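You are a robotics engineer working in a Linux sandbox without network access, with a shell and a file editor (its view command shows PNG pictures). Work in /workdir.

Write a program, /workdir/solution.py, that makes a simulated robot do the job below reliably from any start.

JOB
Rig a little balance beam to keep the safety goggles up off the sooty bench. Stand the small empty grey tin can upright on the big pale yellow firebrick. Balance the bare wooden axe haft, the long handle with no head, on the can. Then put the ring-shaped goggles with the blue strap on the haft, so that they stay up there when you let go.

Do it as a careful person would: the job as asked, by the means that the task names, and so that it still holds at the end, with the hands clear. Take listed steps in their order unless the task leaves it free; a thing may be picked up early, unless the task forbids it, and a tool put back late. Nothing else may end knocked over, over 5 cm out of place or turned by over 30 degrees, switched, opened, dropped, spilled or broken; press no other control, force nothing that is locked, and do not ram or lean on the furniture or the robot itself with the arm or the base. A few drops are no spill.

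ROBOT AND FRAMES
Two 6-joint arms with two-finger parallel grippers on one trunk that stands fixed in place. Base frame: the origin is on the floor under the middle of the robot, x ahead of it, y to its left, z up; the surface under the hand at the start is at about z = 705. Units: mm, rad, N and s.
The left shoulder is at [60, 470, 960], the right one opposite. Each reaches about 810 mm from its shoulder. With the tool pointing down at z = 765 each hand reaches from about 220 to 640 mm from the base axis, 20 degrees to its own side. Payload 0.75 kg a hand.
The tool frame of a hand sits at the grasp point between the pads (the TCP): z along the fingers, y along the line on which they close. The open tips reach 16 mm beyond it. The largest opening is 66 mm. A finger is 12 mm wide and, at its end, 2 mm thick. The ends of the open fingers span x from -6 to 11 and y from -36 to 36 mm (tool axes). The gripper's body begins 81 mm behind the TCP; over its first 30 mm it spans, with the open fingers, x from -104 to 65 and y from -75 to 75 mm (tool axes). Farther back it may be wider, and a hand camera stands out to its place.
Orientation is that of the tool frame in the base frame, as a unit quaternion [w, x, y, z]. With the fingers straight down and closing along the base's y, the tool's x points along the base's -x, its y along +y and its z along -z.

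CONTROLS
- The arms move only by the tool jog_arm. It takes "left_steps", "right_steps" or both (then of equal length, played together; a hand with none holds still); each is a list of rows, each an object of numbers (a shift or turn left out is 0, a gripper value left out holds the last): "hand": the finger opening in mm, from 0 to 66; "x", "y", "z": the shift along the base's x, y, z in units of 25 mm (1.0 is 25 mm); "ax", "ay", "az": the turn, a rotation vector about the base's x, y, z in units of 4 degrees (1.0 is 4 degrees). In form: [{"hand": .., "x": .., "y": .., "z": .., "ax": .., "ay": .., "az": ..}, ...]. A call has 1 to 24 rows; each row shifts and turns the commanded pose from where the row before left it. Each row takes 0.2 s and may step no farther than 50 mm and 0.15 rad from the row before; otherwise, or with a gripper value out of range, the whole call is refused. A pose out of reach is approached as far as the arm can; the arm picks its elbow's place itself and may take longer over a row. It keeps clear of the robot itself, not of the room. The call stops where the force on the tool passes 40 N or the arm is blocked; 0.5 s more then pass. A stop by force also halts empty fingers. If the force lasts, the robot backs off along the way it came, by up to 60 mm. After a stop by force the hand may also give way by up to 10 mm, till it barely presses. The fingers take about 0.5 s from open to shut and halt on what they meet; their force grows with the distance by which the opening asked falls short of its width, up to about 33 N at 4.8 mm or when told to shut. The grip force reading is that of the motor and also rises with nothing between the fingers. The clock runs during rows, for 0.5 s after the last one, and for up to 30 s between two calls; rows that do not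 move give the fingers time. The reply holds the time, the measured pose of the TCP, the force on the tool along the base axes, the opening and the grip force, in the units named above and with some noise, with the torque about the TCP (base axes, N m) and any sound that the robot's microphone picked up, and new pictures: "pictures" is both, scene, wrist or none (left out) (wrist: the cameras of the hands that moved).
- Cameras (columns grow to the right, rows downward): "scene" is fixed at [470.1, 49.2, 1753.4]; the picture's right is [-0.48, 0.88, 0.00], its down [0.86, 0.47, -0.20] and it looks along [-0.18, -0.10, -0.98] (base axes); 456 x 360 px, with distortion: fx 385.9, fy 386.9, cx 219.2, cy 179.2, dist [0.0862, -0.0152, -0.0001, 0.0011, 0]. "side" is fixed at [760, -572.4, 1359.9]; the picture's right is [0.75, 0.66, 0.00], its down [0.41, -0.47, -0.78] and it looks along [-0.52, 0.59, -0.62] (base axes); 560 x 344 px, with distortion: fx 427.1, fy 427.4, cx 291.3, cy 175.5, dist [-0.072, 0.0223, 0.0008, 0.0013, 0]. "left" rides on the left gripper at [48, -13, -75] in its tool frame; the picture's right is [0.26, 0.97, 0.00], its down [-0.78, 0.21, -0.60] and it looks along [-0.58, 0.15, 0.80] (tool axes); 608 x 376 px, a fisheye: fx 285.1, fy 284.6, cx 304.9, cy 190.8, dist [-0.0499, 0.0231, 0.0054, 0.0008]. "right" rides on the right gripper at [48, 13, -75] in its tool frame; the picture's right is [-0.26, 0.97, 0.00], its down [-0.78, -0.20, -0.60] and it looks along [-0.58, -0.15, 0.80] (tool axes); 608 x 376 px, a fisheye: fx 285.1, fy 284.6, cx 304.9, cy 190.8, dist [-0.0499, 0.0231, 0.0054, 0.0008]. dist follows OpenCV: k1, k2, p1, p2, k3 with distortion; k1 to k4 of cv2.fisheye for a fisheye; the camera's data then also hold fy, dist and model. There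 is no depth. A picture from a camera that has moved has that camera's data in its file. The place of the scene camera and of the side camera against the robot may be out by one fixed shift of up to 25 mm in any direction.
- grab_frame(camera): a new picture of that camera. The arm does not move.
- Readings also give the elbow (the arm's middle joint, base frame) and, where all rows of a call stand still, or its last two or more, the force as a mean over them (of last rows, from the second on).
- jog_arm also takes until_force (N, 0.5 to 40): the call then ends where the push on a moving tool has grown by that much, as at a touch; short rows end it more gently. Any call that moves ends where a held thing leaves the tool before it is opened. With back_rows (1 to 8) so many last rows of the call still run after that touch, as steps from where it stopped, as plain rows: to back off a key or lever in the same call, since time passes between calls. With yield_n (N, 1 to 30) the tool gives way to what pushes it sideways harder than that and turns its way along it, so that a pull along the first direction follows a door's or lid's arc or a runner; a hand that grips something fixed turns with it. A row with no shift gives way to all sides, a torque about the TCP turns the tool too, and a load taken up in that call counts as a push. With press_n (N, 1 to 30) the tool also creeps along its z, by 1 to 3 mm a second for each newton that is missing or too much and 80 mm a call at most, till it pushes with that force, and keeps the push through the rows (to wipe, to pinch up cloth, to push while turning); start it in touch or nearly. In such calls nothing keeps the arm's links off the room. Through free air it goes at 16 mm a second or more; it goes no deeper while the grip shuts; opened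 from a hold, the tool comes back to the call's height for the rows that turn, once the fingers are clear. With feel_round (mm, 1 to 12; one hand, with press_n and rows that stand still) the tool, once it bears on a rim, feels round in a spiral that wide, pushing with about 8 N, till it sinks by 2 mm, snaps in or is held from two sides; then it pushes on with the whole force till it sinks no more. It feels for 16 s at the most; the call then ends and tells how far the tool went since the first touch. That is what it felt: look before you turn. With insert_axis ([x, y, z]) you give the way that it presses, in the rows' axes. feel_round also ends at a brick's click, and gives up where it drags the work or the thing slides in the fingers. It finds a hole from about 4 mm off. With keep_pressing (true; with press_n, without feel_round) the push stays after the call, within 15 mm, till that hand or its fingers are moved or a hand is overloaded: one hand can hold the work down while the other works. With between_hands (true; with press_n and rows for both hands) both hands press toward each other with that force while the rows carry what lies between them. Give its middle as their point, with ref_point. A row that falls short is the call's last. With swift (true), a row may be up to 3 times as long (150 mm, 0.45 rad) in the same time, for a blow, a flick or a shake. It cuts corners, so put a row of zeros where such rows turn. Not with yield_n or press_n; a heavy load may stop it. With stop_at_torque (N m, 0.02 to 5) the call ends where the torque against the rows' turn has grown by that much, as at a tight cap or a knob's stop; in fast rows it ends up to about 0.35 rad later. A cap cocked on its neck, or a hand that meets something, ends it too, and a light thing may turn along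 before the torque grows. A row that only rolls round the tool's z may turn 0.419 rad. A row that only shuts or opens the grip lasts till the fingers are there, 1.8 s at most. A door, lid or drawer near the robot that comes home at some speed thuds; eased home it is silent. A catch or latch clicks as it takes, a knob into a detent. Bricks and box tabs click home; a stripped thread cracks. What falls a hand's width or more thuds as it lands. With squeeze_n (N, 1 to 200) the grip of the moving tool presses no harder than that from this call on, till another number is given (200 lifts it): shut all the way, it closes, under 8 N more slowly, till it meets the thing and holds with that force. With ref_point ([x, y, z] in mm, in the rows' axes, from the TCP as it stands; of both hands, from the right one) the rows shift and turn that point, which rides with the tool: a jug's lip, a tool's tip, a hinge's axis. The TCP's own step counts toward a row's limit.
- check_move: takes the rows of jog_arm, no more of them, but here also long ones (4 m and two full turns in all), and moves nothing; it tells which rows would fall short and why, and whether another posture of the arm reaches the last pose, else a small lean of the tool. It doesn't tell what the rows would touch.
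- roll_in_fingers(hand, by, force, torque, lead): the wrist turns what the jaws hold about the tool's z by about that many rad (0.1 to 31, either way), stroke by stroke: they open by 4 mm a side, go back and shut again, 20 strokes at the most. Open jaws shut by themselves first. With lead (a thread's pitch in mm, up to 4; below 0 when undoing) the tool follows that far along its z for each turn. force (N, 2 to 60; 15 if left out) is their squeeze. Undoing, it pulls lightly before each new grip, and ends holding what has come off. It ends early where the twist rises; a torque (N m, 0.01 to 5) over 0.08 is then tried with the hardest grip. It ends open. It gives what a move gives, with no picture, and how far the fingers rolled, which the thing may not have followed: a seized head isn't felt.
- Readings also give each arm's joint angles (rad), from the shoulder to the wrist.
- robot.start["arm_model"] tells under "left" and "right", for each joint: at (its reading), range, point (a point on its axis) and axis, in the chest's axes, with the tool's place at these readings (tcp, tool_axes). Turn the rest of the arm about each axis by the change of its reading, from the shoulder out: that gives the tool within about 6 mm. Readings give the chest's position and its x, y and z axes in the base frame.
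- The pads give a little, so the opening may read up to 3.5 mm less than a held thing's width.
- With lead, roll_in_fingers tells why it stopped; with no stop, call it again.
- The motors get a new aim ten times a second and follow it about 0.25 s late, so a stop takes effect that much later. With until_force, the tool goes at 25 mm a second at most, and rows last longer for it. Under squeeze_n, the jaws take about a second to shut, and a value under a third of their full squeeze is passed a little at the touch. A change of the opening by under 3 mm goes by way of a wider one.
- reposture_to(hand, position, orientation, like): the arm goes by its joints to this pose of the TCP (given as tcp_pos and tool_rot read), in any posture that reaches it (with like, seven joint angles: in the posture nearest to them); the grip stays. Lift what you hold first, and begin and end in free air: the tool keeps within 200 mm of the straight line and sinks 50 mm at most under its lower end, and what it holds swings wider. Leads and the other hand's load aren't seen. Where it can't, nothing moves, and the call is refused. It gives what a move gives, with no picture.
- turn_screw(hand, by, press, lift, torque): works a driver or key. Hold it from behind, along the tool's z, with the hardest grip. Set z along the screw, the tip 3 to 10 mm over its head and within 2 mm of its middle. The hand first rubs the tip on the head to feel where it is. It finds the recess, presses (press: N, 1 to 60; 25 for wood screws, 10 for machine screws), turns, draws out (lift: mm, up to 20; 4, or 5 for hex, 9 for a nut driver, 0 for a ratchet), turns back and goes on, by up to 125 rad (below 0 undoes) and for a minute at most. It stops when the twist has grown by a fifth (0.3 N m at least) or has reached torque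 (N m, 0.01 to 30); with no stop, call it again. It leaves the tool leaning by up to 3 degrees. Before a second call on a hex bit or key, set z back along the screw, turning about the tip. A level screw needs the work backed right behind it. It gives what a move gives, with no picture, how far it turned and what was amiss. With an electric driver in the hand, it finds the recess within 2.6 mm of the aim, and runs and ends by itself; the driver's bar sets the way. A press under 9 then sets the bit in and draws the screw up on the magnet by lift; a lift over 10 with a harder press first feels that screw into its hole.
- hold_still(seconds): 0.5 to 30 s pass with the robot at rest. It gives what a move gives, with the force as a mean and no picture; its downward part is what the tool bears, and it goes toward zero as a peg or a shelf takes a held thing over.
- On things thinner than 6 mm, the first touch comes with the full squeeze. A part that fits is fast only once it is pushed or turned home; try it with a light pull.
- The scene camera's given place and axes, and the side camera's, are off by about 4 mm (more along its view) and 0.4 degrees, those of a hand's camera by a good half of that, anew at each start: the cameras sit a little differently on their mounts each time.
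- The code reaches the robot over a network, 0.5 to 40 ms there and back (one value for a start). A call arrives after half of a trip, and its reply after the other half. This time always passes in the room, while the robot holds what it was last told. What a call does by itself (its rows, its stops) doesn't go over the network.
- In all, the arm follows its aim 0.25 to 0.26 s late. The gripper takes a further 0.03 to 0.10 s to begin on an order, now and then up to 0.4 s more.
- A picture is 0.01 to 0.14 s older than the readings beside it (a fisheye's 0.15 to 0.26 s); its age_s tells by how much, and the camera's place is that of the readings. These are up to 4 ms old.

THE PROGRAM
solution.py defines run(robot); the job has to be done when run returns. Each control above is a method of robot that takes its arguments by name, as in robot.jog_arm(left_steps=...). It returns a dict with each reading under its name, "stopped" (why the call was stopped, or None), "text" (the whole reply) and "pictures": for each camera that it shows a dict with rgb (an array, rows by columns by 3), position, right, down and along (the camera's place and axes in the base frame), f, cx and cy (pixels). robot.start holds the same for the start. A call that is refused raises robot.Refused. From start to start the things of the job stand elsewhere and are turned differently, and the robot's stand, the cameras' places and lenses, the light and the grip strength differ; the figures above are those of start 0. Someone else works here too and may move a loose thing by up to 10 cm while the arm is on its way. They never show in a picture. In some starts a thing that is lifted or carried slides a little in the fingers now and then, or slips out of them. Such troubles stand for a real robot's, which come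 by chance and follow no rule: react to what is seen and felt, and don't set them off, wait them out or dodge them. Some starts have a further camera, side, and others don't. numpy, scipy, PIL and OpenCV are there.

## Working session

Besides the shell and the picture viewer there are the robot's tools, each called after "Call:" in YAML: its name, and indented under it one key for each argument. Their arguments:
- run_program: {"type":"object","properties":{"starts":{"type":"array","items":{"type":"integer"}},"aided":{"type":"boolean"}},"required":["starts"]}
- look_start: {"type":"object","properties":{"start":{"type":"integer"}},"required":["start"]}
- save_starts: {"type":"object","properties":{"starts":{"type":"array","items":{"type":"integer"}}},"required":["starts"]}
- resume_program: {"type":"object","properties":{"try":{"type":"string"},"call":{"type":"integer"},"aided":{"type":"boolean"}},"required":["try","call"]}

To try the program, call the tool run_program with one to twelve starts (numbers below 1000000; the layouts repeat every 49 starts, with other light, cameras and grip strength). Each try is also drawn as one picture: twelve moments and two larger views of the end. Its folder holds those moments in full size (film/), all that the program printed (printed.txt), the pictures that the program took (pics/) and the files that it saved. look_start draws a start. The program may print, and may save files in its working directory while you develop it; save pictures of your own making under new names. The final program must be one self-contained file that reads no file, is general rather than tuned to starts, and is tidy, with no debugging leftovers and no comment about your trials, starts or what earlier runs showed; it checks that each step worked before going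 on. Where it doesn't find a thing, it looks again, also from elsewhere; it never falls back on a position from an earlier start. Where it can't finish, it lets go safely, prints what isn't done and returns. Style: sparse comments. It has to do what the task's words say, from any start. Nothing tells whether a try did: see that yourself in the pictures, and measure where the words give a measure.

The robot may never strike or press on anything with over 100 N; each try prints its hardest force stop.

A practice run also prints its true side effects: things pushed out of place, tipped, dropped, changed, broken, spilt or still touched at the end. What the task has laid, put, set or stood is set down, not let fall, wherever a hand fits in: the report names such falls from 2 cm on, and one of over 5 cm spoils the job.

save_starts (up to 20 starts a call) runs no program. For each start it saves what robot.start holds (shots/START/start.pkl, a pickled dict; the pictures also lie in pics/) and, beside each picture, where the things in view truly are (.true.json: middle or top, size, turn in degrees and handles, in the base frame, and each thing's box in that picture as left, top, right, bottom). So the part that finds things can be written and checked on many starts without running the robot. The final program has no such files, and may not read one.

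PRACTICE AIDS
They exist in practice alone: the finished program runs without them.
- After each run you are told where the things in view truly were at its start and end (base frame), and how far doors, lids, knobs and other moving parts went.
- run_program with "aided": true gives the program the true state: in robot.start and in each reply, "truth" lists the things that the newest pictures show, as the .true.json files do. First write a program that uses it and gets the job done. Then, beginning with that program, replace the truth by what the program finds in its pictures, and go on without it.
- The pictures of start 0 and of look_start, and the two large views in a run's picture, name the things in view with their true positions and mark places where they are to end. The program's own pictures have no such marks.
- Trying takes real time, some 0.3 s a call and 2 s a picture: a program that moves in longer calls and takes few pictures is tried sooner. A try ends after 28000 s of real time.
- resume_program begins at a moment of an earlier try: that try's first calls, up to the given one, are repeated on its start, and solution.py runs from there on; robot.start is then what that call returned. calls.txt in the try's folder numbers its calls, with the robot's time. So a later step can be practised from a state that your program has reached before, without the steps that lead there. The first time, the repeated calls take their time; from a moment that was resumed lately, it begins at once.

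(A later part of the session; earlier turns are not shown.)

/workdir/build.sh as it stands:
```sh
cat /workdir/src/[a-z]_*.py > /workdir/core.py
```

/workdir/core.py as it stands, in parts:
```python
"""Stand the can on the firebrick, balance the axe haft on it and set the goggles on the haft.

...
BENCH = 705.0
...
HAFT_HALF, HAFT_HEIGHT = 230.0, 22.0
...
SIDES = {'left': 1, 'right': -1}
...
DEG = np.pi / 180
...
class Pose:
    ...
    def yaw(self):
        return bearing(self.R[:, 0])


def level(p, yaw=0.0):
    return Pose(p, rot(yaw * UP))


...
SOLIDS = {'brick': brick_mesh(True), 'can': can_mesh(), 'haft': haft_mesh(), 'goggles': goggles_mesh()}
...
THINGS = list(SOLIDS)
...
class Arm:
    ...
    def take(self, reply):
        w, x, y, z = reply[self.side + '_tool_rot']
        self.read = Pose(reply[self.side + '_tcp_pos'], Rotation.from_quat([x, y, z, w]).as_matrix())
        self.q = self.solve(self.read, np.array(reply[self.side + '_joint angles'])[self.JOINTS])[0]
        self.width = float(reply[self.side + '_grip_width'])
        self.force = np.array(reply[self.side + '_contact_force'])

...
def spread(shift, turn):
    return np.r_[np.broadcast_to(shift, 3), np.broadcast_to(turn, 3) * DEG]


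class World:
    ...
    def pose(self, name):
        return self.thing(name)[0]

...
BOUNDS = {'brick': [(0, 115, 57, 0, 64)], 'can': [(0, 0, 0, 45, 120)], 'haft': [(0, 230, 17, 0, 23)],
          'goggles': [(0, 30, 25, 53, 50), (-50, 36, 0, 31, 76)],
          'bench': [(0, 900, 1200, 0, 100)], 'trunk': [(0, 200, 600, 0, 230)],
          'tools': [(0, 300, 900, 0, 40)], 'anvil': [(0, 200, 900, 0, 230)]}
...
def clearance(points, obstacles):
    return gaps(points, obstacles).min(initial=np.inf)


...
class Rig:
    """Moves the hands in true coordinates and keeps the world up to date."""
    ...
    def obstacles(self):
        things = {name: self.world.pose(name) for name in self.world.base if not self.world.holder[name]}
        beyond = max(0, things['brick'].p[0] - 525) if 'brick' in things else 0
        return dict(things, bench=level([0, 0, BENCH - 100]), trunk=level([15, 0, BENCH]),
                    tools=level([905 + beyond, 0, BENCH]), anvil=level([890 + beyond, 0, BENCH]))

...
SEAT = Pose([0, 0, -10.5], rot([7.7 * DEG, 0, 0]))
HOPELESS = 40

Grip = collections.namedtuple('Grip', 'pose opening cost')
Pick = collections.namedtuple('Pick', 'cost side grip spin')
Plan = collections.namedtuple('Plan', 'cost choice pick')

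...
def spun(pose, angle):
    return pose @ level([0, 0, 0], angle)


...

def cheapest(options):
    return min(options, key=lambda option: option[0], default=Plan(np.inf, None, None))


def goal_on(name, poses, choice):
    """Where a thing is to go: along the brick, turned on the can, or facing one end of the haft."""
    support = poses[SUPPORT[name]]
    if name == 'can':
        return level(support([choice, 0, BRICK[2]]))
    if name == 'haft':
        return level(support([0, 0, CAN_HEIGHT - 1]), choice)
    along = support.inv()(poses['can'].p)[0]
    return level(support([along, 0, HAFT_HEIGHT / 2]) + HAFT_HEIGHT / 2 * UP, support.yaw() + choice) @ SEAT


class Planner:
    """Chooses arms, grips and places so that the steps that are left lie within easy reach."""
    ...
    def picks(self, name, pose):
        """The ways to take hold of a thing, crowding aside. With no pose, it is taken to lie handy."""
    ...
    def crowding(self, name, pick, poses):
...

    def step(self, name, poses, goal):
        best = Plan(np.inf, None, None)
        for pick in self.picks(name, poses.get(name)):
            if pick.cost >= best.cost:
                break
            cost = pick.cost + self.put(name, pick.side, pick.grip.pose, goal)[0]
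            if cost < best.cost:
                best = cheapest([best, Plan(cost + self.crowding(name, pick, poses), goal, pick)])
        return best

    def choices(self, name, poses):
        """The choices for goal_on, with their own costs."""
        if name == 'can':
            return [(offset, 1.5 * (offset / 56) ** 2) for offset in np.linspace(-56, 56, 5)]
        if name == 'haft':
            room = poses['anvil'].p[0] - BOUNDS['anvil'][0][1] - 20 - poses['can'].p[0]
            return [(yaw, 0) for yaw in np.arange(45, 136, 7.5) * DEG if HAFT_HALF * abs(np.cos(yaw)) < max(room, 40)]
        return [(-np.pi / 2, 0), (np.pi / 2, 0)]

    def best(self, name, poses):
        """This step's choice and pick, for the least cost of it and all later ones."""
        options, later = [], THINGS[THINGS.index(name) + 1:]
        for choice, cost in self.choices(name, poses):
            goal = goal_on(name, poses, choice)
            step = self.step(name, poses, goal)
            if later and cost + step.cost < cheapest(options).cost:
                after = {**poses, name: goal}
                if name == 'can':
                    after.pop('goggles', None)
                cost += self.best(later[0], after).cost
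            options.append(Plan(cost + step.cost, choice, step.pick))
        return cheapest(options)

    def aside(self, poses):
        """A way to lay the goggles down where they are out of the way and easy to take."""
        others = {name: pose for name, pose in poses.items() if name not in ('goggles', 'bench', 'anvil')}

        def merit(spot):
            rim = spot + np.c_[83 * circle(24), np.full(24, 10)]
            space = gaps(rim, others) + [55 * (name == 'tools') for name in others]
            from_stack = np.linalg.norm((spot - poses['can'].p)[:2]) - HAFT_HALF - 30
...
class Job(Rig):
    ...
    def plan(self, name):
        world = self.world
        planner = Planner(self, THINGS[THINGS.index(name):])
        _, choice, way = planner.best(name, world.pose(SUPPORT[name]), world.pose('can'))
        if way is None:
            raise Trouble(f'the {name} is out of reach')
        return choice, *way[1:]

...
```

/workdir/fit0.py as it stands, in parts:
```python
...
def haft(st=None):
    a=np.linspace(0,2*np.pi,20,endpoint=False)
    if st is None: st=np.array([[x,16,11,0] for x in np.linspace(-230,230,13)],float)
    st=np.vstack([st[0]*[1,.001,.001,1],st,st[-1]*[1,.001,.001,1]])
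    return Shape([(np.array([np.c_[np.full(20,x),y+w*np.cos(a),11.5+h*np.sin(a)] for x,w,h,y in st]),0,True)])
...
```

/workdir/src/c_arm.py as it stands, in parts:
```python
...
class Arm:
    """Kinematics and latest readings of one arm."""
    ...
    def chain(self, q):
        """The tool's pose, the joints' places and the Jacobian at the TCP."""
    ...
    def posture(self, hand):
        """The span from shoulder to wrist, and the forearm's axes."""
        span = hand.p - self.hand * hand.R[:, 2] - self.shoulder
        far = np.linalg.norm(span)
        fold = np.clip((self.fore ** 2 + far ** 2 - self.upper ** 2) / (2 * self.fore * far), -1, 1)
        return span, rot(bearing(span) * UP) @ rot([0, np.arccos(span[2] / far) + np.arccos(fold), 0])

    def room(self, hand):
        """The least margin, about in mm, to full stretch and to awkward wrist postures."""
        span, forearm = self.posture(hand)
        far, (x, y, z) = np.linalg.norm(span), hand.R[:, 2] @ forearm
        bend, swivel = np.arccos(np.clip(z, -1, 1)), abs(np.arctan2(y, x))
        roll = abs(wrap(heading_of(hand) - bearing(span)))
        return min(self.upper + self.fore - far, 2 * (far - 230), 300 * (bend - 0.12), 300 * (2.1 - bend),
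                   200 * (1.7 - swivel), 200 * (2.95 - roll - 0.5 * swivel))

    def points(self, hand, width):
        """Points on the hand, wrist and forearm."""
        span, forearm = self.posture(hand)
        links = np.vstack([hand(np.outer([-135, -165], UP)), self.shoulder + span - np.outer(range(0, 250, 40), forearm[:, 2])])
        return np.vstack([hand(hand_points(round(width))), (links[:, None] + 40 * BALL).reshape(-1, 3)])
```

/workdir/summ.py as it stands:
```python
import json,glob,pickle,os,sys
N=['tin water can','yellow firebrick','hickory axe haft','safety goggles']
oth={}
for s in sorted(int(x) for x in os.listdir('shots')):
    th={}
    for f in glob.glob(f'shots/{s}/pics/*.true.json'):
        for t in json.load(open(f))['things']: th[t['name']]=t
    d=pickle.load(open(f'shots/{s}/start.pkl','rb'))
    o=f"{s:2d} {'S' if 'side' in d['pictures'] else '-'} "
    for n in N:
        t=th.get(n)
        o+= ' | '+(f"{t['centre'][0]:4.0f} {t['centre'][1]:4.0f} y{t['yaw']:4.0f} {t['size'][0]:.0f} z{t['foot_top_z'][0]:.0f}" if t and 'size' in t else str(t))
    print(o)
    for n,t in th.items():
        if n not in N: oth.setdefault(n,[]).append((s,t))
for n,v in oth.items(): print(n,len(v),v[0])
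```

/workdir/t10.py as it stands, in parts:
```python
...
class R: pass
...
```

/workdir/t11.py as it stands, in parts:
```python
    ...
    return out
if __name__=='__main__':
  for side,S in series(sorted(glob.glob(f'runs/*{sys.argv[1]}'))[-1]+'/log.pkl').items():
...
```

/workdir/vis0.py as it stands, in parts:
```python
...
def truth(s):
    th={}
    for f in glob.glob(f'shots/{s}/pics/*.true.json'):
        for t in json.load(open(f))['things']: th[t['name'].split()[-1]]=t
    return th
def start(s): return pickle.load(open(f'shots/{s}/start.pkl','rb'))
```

```bash
cd /workdir; python - <<'E'
import re
s=open('src/c_arm.py').read()
old=s[s.index("        far, (x, y, z) = np.linalg.norm(span), hand.R[:, 2] @ forearm"):s.index("    def points(self")]
new='''        far, wrist = np.linalg.norm(span), forearm.T @ hand.R
        swivel, bend, roll = np.arctan2(wrist[1, 2], wrist[0, 2]), np.arccos(np.clip(wrist[2, 2], -1, 1)), np.arctan2(wrist[2, 1], -wrist[2, 0])
        return min(self.upper + self.fore - far, 2 * (far - 230), 400 * min(bend - 0.17, 2.1 - bend, 2.1 - abs(swivel), 2.9 - abs(roll)))

'''
s=s.replace(old,new);open('src/c_arm.py','w').write(s)
E
sh build.sh; cat > /tmp/a.py <<'E'
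import sys;sys.path.insert(0,'/workdir')
from core import *
from vis0 import truth,start
np.set_printoptions(suppress=True,precision=3,linewidth=200)
st=start(0)
for s in SIDES:
    A=Arm(s,st)
    for q in (A.q, A.q+[0,.2,.3,1.0,-.5,.7],A.q+[0,.2,.3,-1.8,-.9,-2.7]):
        hand=A.chain(q)[0];span,forearm=A.posture(hand);wrist=forearm.T@hand.R
        print(q[3:],np.array([np.arctan2(wrist[1, 2], wrist[0, 2]), np.arccos(np.clip(wrist[2, 2], -1, 1)), np.arctan2(wrist[2, 1], -wrist[2, 0])]),A.room(hand))
E
python /tmp/a.py; (python t10.py 0 25 > /tmp/p1.txt &  python t10.py 25 49 > /tmp/p2.txt; wait); cat /tmp/p1.txt /tmp/p2.txt
```

```text
[0.002 1.693 1.068] [-0.001  1.693 -1.068] 56.52880943886055
[1.002 1.193 1.768] [-1.001  1.194 -1.769] 100.7872577098662
[-1.798  0.793 -1.632] [1.797 0.793 1.632] 100.76146071907982
[0.    1.671 0.871] [-0.001  1.67   0.872] 103.6118951039548
[1.    1.171 1.571] [0.999 1.171 1.572] 159.77347236781355
[-1.8    0.771 -1.829] [-1.798  0.771 -1.83 ] 120.60043739703437
 0|c r -56 l25 o42 cr0 rm 173  69|h l 135 l35 o56 cr1 rm 119  75|g l  90 l15 o66 cr0 rm 178  37 11s
 1|c r  28 l30 o42 cr0 rm 121  77|h r  60 l30 o56 cr0 rm 114  64|g l  90 l40 o66 cr0 rm 104  70 7s
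 2|c r -28 l40 o42 cr0 rm 218  72|ASIDE 7>2+3 [400 440]|h r  60 l40 o56 cr0 rm  93  68|g l  90 l 0 o66 cr0 rm 175  84 7s
 3|c r  28 l45 o42 cr0 rm 114  60|h l 135 l20 o56 cr0 rm  76  57|g l  90 l 0 o66 cr0 rm 100  65 9s
 4|c r  28 l20 o42 cr0 rm 204  76|h r  68 l25 o56 cr0 rm 126  69|g l  90 l45 o66 cr0 rm 145  64 8s
 5|c r  56 l35 o42 cr0 rm 104  72|h l 135 l35 o56 cr0 rm  85  60|g l  90 l10 o66 cr0 rm 186  20 11s
 6|c r  28 l40 o42 cr0 rm  89  69|h r  60 l40 o56 cr0 rm 200  57|g l  90 l50 o66 cr0 rm 138  63 7s
 7|c r   0 l20 o42 cr0 rm 140  75|h r  45 l25 o56 cr0 rm  77  77|g l -90 l40 o66 cr0 rm  88  13 8s
 8|c r  56 l55 o42 cr0 rm  78  54|ASIDE 7>1+4 [500 460]|h l 135 l20 o56 cr0 rm 125  72|g l  90 l 0 o66 cr0 rm 162  80 7s
 9|c r -28 l40 o42 cr0 rm 104  65|ASIDE 12>8+0 [520 320]|h l 128 l40 o56 cr0 rm  90  73|g l  90 l 0 o66 cr0 rm 119  17 8s
10|c r  28 l25 o42 cr0 rm 102  71|ASIDE 7>2+0 [400 360]|h r  75 l25 o56 cr0 rm  68  52|g l  90 l10 o66 cr0 rm  88  69 6s
11|c r  56 l35 o42 cr0 rm 102  71|h r  60 l35 o56 cr0 rm  82  61|g l  90 l35 o66 cr0 rm 151  67 5s
12|c r   0 l40 o42 cr0 rm 145  73|h r  60 l40 o56 cr0 rm 193  60|g l  90 l55 o66 cr0 rm 120  67 6s
13|c r   0 l30 o42 cr0 rm 165  76|h l 135 l30 o56 cr0 rm  73  78|g l  90 l15 o66 cr0 rm 180  55 7s
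14|c r  28 l15 o42 cr0 rm  79  79|h r  68 l20 o56 cr0 rm 125  70|g l  90 l45 o66 cr0 rm  54  68 8s
15|c r -28 l40 o42 cr0 rm  88  64|h r  82 l45 o56 cr0 rm  99  42|g l -90 l45 o40 cr0 rm 126  21 10s
16|c r   0 l35 o42 cr0 rm  97  75|h r  60 l35 o56 cr0 rm  76  64|g l  90 l40 o66 cr0 rm 186  67 10s
17|c r   0 l45 o42 cr0 rm 153  67|h l 135 l25 o56 cr0 rm 109  72|g l  90 l20 o66 cr0 rm 175  60 21s
18|c r   0 l30 o42 cr0 rm  93  76|h r  68 l35 o56 cr0 rm 103  70|g l  90 l50 o66 cr0 rm 121  64 8s
19|c r -28 l35 o42 cr0 rm  99  63|h r  60 l40 o56 cr0 rm  94  63|g l  90 l55 o66 cr0 rm  91  51 13s
20|c r  56 l45 o42 cr0 rm 143  68|h r  60 l45 o56 cr0 rm 123  60|g l  90 l40 o66 cr0 rm 179  65 16s
21|c r   0 l15 o42 cr0 rm 155  70|h r  68 l25 o56 cr0 rm 118  76|g l  90 l50 o66 cr0 rm 124  65 16s
22|c r   0 l25 o42 cr0 rm 121  65|h l 105 l35 o56 cr0 rm 134  67|g l  90 l20 o66 cr0 rm 222  61 17s
23|c r -56 l30 o42 cr0 rm 175  75|h r  75 l45 o56 cr0 rm  22  98|g l  90 l45 o66 cr0 rm 135  71 17s
24|c r -28 l40 o42 cr0 rm 198  65|ASIDE 8>3+0 [520 360]|h l 135 l30 o56 cr0 rm 115  68|g l  90 l 0 o66 cr0 rm 129  43 17s
25|c r   0 l55 o42 cr0 rm 122  59|h l 128 l30 o56 cr0 rm  59  98|g l  90 l 5 o66 cr0 rm 182  75 7s
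26|c r  28 l55 o42 cr0 rm 194  58|h l  82 l45 o56 cr0 rm  48  57|g l  90 l10 o66 cr0 rm  62  44 8s
27|c r  56 l15 o42 cr0 rm 170  77|h l 112 l25 o56 cr0 rm  76  72|g l  90 l10 o66 cr0 rm 133  71 9s
28|c r  28 l35 o42 cr0 rm 103  68|h r  68 l40 o56 cr0 rm 182  67|g l  90 l35 o66 cr0 rm  79  77 8s
29|c r   0 l25 o42 cr0 rm 116  78|h r  68 l30 o56 cr0 rm 115  73|g l  90 l40 o66 cr0 rm  71  59 9s
30|c r  28 l 5 o42 cr0 rm 191  75|h r  60 l15 o56 cr0 rm 103  72|g l  90 l50 o66 cr0 rm 115  59 8s
31|c r  56 l25 o42 cr0 rm 121  73|h l 112 l25 o56 cr0 rm  72  69|g l  90 l15 o66 cr0 rm 149  76 8s
32|c r  28 l10 o42 cr0 rm  90  77|h r  68 l20 o56 cr0 rm 172  78|g l  90 l55 o66 cr0 rm  96  59 8s
33|c r  56 l45 o42 cr0 rm  98  67|h r  68 l45 o56 cr0 rm  90  50|g l  90 l40 o66 cr0 rm 102  55 7s
34|c r   0 l20 o42 cr0 rm  87  76|h r  45 l25 o56 cr0 rm 141  78|g l -90 l50 o66 cr0 rm  47  29 6s
35|c r   0 l25 o42 cr0 rm  82  77|h r  45 l25 o56 cr0 rm 122  65|g l -90 l50 o66 cr0 rm 116  72 6s
36|c r  56 l45 o42 cr0 rm 137  67|h r  60 l45 o56 cr0 rm 118  58|g l  90 l45 o66 cr0 rm  87  63 5s
37|c r   0 l15 o42 cr0 rm  97  69|h r  75 l25 o56 cr0 rm 115  73|g l  90 l35 o66 cr0 rm 175  74 5s
38|c r -28 l35 o42 cr0 rm  88  70|h r  60 l35 o56 cr0 rm 184  60|g l  90 l40 o66 cr0 rm 135  69 5s
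39|c r   0 l45 o42 cr0 rm 118  63|ASIDE 2>0+0 [520 400]|h l 135 l15 o56 cr0 rm 102  70|g l  90 l 0 o66 cr0 rm 137  95 6s
40|c r  28 l40 o42 cr0 rm  81  69|h r  82 l45 o56 cr0 rm 123  48|g l -90 l45 o40 cr0 rm 104  30 7s
41|c r   0 l35 o42 cr0 rm 187  60|h r  82 l45 o56 cr0 rm  71  47|g l  90 l35 o66 cr0 rm  23   3 12s
42|c r -28 l25 o42 cr0 rm  84  74|h l 135 l25 o56 cr0 rm  82  57|g l  90 l10 o66 cr0 rm 165  51 18s
43|c r   0 l45 o42 cr0 rm 113  65|h l 105 l35 o56 cr0 rm  66  71|g l  90 l20 o66 cr0 rm  93  71 18s
44|c r   0 l30 o42 cr0 rm 197  73|h r  60 l30 o56 cr0 rm  91  62|g l  90 l30 o66 cr0 rm 164  75 11s
45|c r  28 l30 o42 cr0 rm  79  77|h r  82 l40 o56 cr0 rm  71  69|g l  90 l20 o66 cr0 rm  60  25 9s
46|c r  28 l40 o42 cr0 rm 130  69|h r  60 l40 o56 cr0 rm 101  61|g l  90 l30 o66 cr0 rm 115  69 12s
47|c r   0 l45 o42 cr0 rm 109  60|h l 128 l35 o56 cr1 rm 115  62|g l -90 l45 o40 cr0 rm 197  64 17s
48|c r -28 l45 o42 cr0 rm  95  67|h l 135 l25 o56 cr0 rm  77  64|g l  90 l25 o66 cr0 rm 184  51 17s
```

```bash
cd /workdir; python summ.py 2>/dev/null | head -49 | cut -c1-130
```

```text
 0 S  |  393 -308 y -74 90 z705 |  486  -65 y -76 230 z705 |  347  172 y  95 460 z703 |  506  234 y -88 164 z704
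 1 S  |  475 -232 y  92 90 z705 |  500    0 y -90 230 z705 |  364 -214 y -87 460 z703 |  389  286 y  30 164 z704
 2 S  |  493 -365 y  70 90 z705 |  427   95 y   6 230 z705 |  371 -230 y -90 460 z703 |  390  283 y  24 164 z704
 3 S  |  493 -383 y 116 90 z705 |  494   28 y  90 230 z705 |  291  313 y  94 460 z703 |  510  295 y  -2 164 z704
 4 S  |  488 -281 y  83 90 z705 |  503  -92 y 102 230 z705 |  339 -289 y -83 460 z703 |  429  181 y  88 164 z704
 5 S  |  509 -300 y  93 90 z705 |  497  -59 y  84 230 z705 |  324  197 y  84 460 z703 |  483  297 y -87 164 z704
 6 S  |  504 -344 y-103 90 z705 |  550    0 y -90 230 z705 |  421 -230 y -90 460 z703 |  529  350 y-142 164 z704
 7 S  |  474 -337 y  -2 90 z705 |  494  -61 y  95 230 z705 |  310 -235 y -90 460 z703 |  481  223 y -62 164 z704
 8 S  |  505 -168 y -59 90 z705 |  507  142 y -97 230 z705 |  341  326 y  93 460 z703 |  482  360 y   3 164 z704
 9 S  |  436 -363 y-137 90 z705 |  518  -18 y -93 230 z705 |  372  251 y  91 460 z703 |  502  241 y  -8 164 z704
10 S  |  514 -345 y 136 90 z705 |  459   19 y 177 230 z705 |  338 -338 y-107 460 z703 |  410  229 y  33 164 z704
11 S  |  514 -149 y-179 90 z705 |  512   52 y -98 230 z705 |  340 -215 y-102 460 z703 |  401  339 y  60 164 z704
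12 S  |  558 -235 y  85 90 z705 |  553  -37 y  92 230 z705 |  454 -271 y -88 460 z703 |  455  221 y 115 164 z704
13 S  |  433 -245 y  83 90 z705 |  463    8 y  92 230 z705 |  329  176 y  99 460 z703 |  498  226 y -91 164 z704
14 S  |  512 -270 y  97 90 z705 |  490  -46 y-107 230 z705 |  355 -262 y -92 460 z703 |  487  278 y  64 164 z704
15 S  |  570 -329 y  46 90 z705 |  564   -4 y  82 230 z705 |  402 -228 y -95 460 z703 |  505  332 y -36 164 z704
16 S  |  508 -367 y -89 90 z705 |  513  -18 y -77 230 z705 |  325 -288 y -85 460 z703 |  364  231 y  74 164 z704
17 S  |  510 -185 y  18 90 z705 |  491   50 y -93 230 z705 |  341  127 y  85 460 z703 |  490  289 y -86 164 z704
18 S  |  516 -324 y 160 90 z705 |  527  -55 y 107 230 z705 |  355 -228 y -85 460 z703 |  503  270 y-105 164 z704
19 S  |  541 -321 y 149 90 z705 |  561  -80 y -90 230 z705 |  364 -312 y -83 460 z703 |  493  276 y 126 164 z704
20 S  |  537 -200 y  52 90 z705 |  546   61 y-100 230 z705 |  366 -134 y -93 460 z703 |  448  389 y 101 164 z704
21 S  |  463 -359 y  88 90 z705 |  499  -78 y  95 230 z705 |  331 -268 y -83 460 z703 |  428  255 y-117 164 z704
22 S  |  449 -283 y  52 90 z705 |  471   -4 y-109 230 z705 |  332  189 y  91 460 z703 |  489  377 y-104 164 z704
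23 S  |  429 -376 y -94 90 z705 |  503  -95 y-102 230 z705 |  337  198 y  85 460 z703 |  499  174 y-177 164 z704
24 S  |  424 -246 y -22 90 z705 |  500    0 y -90 230 z705 |  365  195 y  92 460 z703 |  490  260 y   1 164 z704
25 S  |  518 -127 y  13 90 z705 |  503   79 y 112 230 z705 |  333  -87 y-101 460 z703 |  446  351 y 159 164 z704
26 S  |  508 -377 y -62 90 z705 |  519   97 y -96 230 z705 |  328 -124 y-105 460 z703 |  392  371 y   4 164 z704
27 S  |  482 -271 y   8 90 z705 |  460  -47 y 142 230 z705 |  292  244 y  92 460 z703 |  451  234 y 109 164 z704
28 S  |  513 -283 y  31 90 z705 |  503   29 y -88 230 z705 |  374 -190 y -81 460 z703 |  387  294 y-151 164 z704
29 S  |  475 -336 y-174 90 z705 |  500  -50 y -90 230 z705 |  372 -256 y -89 460 z703 |  464  205 y 129 164 z704
30 S  |  504 -362 y -59 90 z705 |  486 -125 y  96 230 z705 |  371 -280 y -90 460 z703 |  410  233 y-111 164 z704
31 S  |  422 -245 y   6 90 z705 |  460  -46 y 107 230 z705 |  308  300 y  93 460 z703 |  501  237 y-177 164 z704
32 S  |  505 -348 y 152 90 z705 |  491 -130 y  82 230 z705 |  347 -318 y -80 460 z703 |  450  344 y 124 164 z704
33 S  |  570 -149 y -37 90 z705 |  550   50 y -90 230 z705 |  398 -203 y -77 460 z703 |  450  343 y-154 164 z704
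34 S  |  554 -366 y-169 90 z705 |  503  -72 y -92 230 z705 |  381 -257 y -86 460 z703 |  543  264 y  -5 164 z704
35 S  |  507 -370 y   6 90 z705 |  484  -32 y  98 230 z705 |  371 -230 y -90 460 z703 |  468  336 y  13 164 z704
36 S  |  523 -188 y  68 90 z705 |  550   50 y -90 230 z705 |  391 -193 y -93 460 z703 |  413  289 y-144 164 z704
37 S  |  465 -290 y-150 90 z705 |  465  -43 y  93 230 z705 |  371 -230 y -90 460 z703 |  465  242 y-116 164 z704
38 S  |  561 -316 y -13 90 z705 |  513   15 y  93 230 z705 |  421 -230 y -90 460 z703 |  506  279 y 126 164 z704
39 S  |  432 -169 y  14 90 z705 |  467   73 y  88 230 z705 |  353  226 y  87 460 z703 |  490  330 y   2 164 z704
40 S  |  567 -293 y 171 90 z705 |  550    0 y -90 230 z705 |  422 -199 y-100 460 z703 |  473  368 y -20 164 z704
41 S  |  499 -239 y  92 90 z705 |  566  -54 y  83 230 z705 |  355 -233 y -93 460 z703 |  482  288 y 146 164 z704
42 S  |  519 -282 y -80 90 z705 |  475  -24 y -48 230 z705 |  325  165 y  90 460 z703 |  468  273 y -10 164 z704
43 S  |  493 -215 y  55 90 z705 |  505   41 y 102 230 z705 |  318 -112 y -91 460 z703 |  387  310 y-149 164 z704
44 S  |  499 -292 y  92 90 z705 |  475    1 y -87 230 z705 |  324 -277 y -97 460 z703 |  398  280 y  71 164 z704
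45 S  |  501 -188 y-108 90 z705 |  500    0 y -90 230 z705 |  369 -242 y-100 460 z703 |  486  300 y-179 164 z704
46 S  |  491 -258 y  87 90 z705 |  500   50 y -90 230 z705 |  368 -201 y -87 460 z703 |  475  310 y -76 164 z704
47 S  |  538 -340 y  80 90 z705 |  539   16 y  74 230 z705 |  396  242 y  87 460 z703 |  540  260 y   1 164 z704
48 S  |  504 -319 y  39 90 z705 |  499   16 y -87 230 z705 |  321  385 y 100 460 z703 |  504  266 y -86 164 z704
```

```bash
cd /workdir; python - <<'E'
s=open('src/f_plan.py').read()
i=s.index("    def step(self, name, poses, goal):")
s=s[:i]+'''    def step(self, name, poses, goal):
        """The cost and the pick of the best way to bring a thing to a goal."""
        best = np.inf, None
        for pick in self.picks(name, poses.get(name)):
            if pick.cost >= best[0]:
                break
            strain, spin = self.put(name, pick.side, pick.grip.pose, goal)
            cost = pick.cost + strain
            if cost < best[0] and goal.p[2] < BENCH + 1:
                cost += self.crowding(name, pick._replace(spin=spin), {**poses, name: goal})
            if cost < best[0]:
                best = min(best, (cost + self.crowding(name, pick, poses), pick), key=lambda option: option[0])
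        return best

    def choices(self, name, poses):
        """The choices for goal_on, with their own costs."""
        if name == 'can':
            return [(offset, 1.5 * (offset / 56) ** 2) for offset in np.linspace(-56, 56, 5)]
        if name == 'haft':
            room = poses['anvil'].p[0] - BOUNDS['anvil'][0][1] - 20 - poses['can'].p[0]
            return [(yaw, 0) for yaw in np.arange(45, 136, 7.5) * DEG if HAFT_HALF * abs(np.cos(yaw)) < max(room, 40)]
        return [(-np.pi / 2, 0), (np.pi / 2, 0)]

    def direct(self, name, poses, choices=None):
        """The plan for this step with the least cost of it and all later ones."""
        plans, later = [], THINGS[THINGS.index(name) + 1:]
        for choice, cost in choices or self.choices(name, poses):
            goal = goal_on(name, poses, choice)
            effort, pick = self.step(name, poses, goal)
            if later and cost + effort < cheapest(plans).cost:
                after = without(poses, 'goggles') if name == 'can' else poses
                cost += self.direct(later[0], {**after, name: goal}).cost
            plans.append(Plan(cost + effort, name, choice, pick))
        return cheapest(plans)

    def free_places(self, name, poses):
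        grid = PLACES[name]
        places = [level([x, y, BENCH], yaw * DEG) for x, y, yaw in itertools.product(*grid)]
        others = without(poses, name, 'bench')
        return [place for place in places if clearance(place(SOLIDS[name].points), others) > 18]

    def best(self, name, poses):
        """The direct step, or else a detour that lays the haft or the goggles where they are easier to take."""
        plans = [self.direct(name, poses)]
        for thing in ('goggles', 'haft') if name == 'haft' else [name]:
            if cheapest(plans).cost < (12 if thing == 'can' else 6):
                break
            choices = None if thing == name else [(self.direct(name, without(poses, thing)).choice, 0)]
            for place in self.free_places(thing, poses):
                effort, pick = self.step(thing, poses, place)
                cost = 2 + effort - (pick.grip.cost / 2 if pick else 0)
                if cost < cheapest(plans).cost:
                    plans.append(Plan(cost + self.direct(name, {**poses, thing: place}, choices).cost, thing, place, pick))
        return cheapest(plans)
'''
s=s.replace("Plan = collections.namedtuple('Plan', 'cost choice pick')","Plan = collections.namedtuple('Plan', 'cost name choice pick')")
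s=s.replace('''def cheapest(options):
    return min(options, key=lambda option: option[0], default=Plan(np.inf, None, None))
''','''def cheapest(plans):
    return min(plans, key=lambda plan: plan.cost, default=Plan(np.inf, None, None, None))


def without(poses, *names):
    return {name: pose for name, pose in poses.items() if name not in names}
''')
s=s.replace('''    """Where a thing is to go: along the brick, turned on the can, or facing one end of the haft."""
''','''    """Where a thing is to go: on the bench, along the brick, turned on the can, or facing one end of the haft."""
    if isinstance(choice, Pose):
        return choice
''')
s=s.replace("HOPELESS = 40\n",'''HOPELESS = 40
# Where things may be laid down on the way: x, y and yaw in degrees.
PLACES = {'can': ((350, 480), (-300, -180, 180, 300), (0,)), 'haft': ((330, 380), (-120, 0, 120), (90,)),
          'goggles': ((400, 500), (-330, 250, 350, 450), range(0, 360, 30))}
''')
open('src/f_plan.py','w').write(s)
E
cat > t10.py <<'E'
import sys,time
from core import *
from vis0 import truth,start
key={'brick':'firebrick','can':'can','haft':'haft','goggles':'goggles'}
class R: pass
def rig_for(s):
    r=R();r.start=dict(start(s),pictures={});rig=Rig(r);T=truth(s)
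    for n in THINGS:
        t=T[key[n]];rig.world.put(n,level([*t['centre'][:2],BENCH],t['yaw']*DEG),spread(1,1))
    return rig
if __name__=='__main__':
  for s in (range(int(sys.argv[1]),int(sys.argv[2])) if len(sys.argv)==3 else map(int,sys.argv[1].split(','))):
    rig=rig_for(s);t0=time.time();poses=rig.obstacles();o=f'{s:2d}';todo=THINGS[1:]
    for _ in range(6):
        if not todo: break
        P=Planner(rig.arms);pl=P.best(todo[0],poses);n=pl.name
        g=goal_on(n,poses,pl.choice);k=pl.pick;grip=k.grip;lean=np.degrees(np.arccos(-grip.pose.R[2,2]))
        put,sp=P.put(n,k.side,grip.pose,g);A=rig.arms[k.side]
        if isinstance(pl.choice,Pose): c=f'ASIDE{g.p[:2].astype(int)}{np.degrees(g.yaw()):.0f}'
        else: c=f'{pl.choice if n=="can" else np.degrees(pl.choice):3.0f}';todo=todo[1:]
        o+=f'|{n[0]} {k.side[0]} {c} l{lean:2.0f} o{grip.opening} c{pl.cost:.0f} rm {A.room(spun(poses[n],k.spin)@grip.pose):3.0f} {A.room(spun(g,sp)@grip.pose):3.0f}'
        poses[n]=g
    print(o,f'{time.time()-t0:.0f}s',flush=True)
E
sh build.sh; (python t10.py 0,2,5,7,8,9,10,15,19 > /tmp/p1.txt &  python t10.py 23,24,26,34,40,41,45,47,48 > /tmp/p2.txt; wait); cat /tmp/p1.txt /tmp/p2.txt
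```

```text
 0|c r -56 l25 o42 c5 rm 173  69|h l 135 l35 o56 c5 rm 119  75|g l  90 l15 o66 c3 rm 178  37 18s
 2|c r -28 l40 o42 c4 rm 218  72|g l ASIDE[400 350]-120 l25 o66 c4 rm 128 132|h r  60 l40 o56 c2 rm  93  68|g l  90 l 0 o66 c0 rm 141  84 37s
 5|c r  56 l35 o42 c6 rm 104  72|g l ASIDE[500 250]120 l 0 o66 c6 rm 201  79|h l 105 l40 o56 c4 rm  79  58|g l  90 l35 o66 c1 rm 145  64 38s
 7|c r   0 l20 o42 c3 rm 140  75|g l ASIDE[400 250]60 l 0 o66 c5 rm 146 142|h r  68 l25 o56 c3 rm  77  69|g l  90 l45 o66 c2 rm 124  69 35s
 8|c r  56 l55 o42 c5 rm  78  54|g l ASIDE[500 450]0 l 0 o40 c5 rm 157 161|h l 135 l20 o56 c1 rm 125  72|g l  90 l 0 o66 c0 rm 159  80 18s
 9|c r -28 l40 o42 c6 rm 104  65|g l ASIDE[500 350]90 l 0 o66 c6 rm  86  93|h l 105 l45 o56 c4 rm  84  66|g l  90 l35 o66 c1 rm 106  65 34s
10|c r  28 l25 o42 c3 rm 102  71|g l ASIDE[400 250]-150 l 5 o66 c4 rm 120 158|h r  60 l25 o56 c2 rm  68  59|g l  90 l20 o66 c0 rm 134  84 29s
15|c r -28 l40 o42 c7 rm  88  64|g l ASIDE[400 250]60 l 0 o66 c7 rm 156 142|h r  60 l45 o56 c5 rm 108  65|g l  90 l55 o66 c3 rm 114  65 38s
19|c r -28 l35 o42 c7 rm  99  63|h r  60 l40 o56 c6 rm  94  63|g l  90 l55 o66 c3 rm  91  51 12s
23|c r -56 l30 o42 c10 rm 175  75|h l ASIDE[330   0]90 l 5 o56 c5 rm 205  77|h r  68 l35 o56 c3 rm  88  71|g l  90 l45 o66 c2 rm 135  70 43s
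24|c r -28 l40 o42 c4 rm 198  65|g l ASIDE[500 350]90 l 0 o66 c4 rm  98  93|h l 112 l35 o56 c2 rm 141  74|g l  90 l25 o66 c1 rm 106  69 35s
26|c r  28 l55 o42 c7 rm 194  58|g l ASIDE[400 450]30 l 0 o66 c6 rm 196 200|h l 112 l40 o56 c4 rm  52 113|g l  90 l15 o66 c0 rm 107  72 25s
34|c r   0 l20 o42 c3 rm  87  76|g l ASIDE[400 250]60 l 5 o66 c5 rm  75 141|h r  60 l25 o56 c3 rm 141  74|g l  90 l50 o66 c2 rm 119  65 31s
40|c r  28 l40 o42 c7 rm  81  69|g l ASIDE[400 250]60 l 0 o66 c7 rm 183 142|h r  60 l40 o56 c5 rm 160  57|g l  90 l50 o66 c2 rm 119  62 41s
41|c r   0 l35 o42 c8 rm 187  60|g l ASIDE[400 250]60 l 0 o66 c8 rm 132 142|h r  60 l40 o56 c6 rm  81  59|g l  90 l55 o66 c4 rm 114  47 71s
45|c r  28 l30 o42 c4 rm  79  77|g l ASIDE[400 250]60 l 0 o66 c5 rm 167 142|h r  60 l30 o56 c3 rm 104  64|g l  90 l40 o66 c1 rm 128  70 23s
47|c r   0 l45 o42 c7 rm 109  60|h l 128 l35 o56 c10 rm 115  62|g l -90 l45 o40 c7 rm 197  64 45s
48|c r -28 l45 o42 c4 rm  95  67|h l 135 l25 o56 c3 rm  77  64|g l  90 l25 o66 c2 rm 184  51 9s
```

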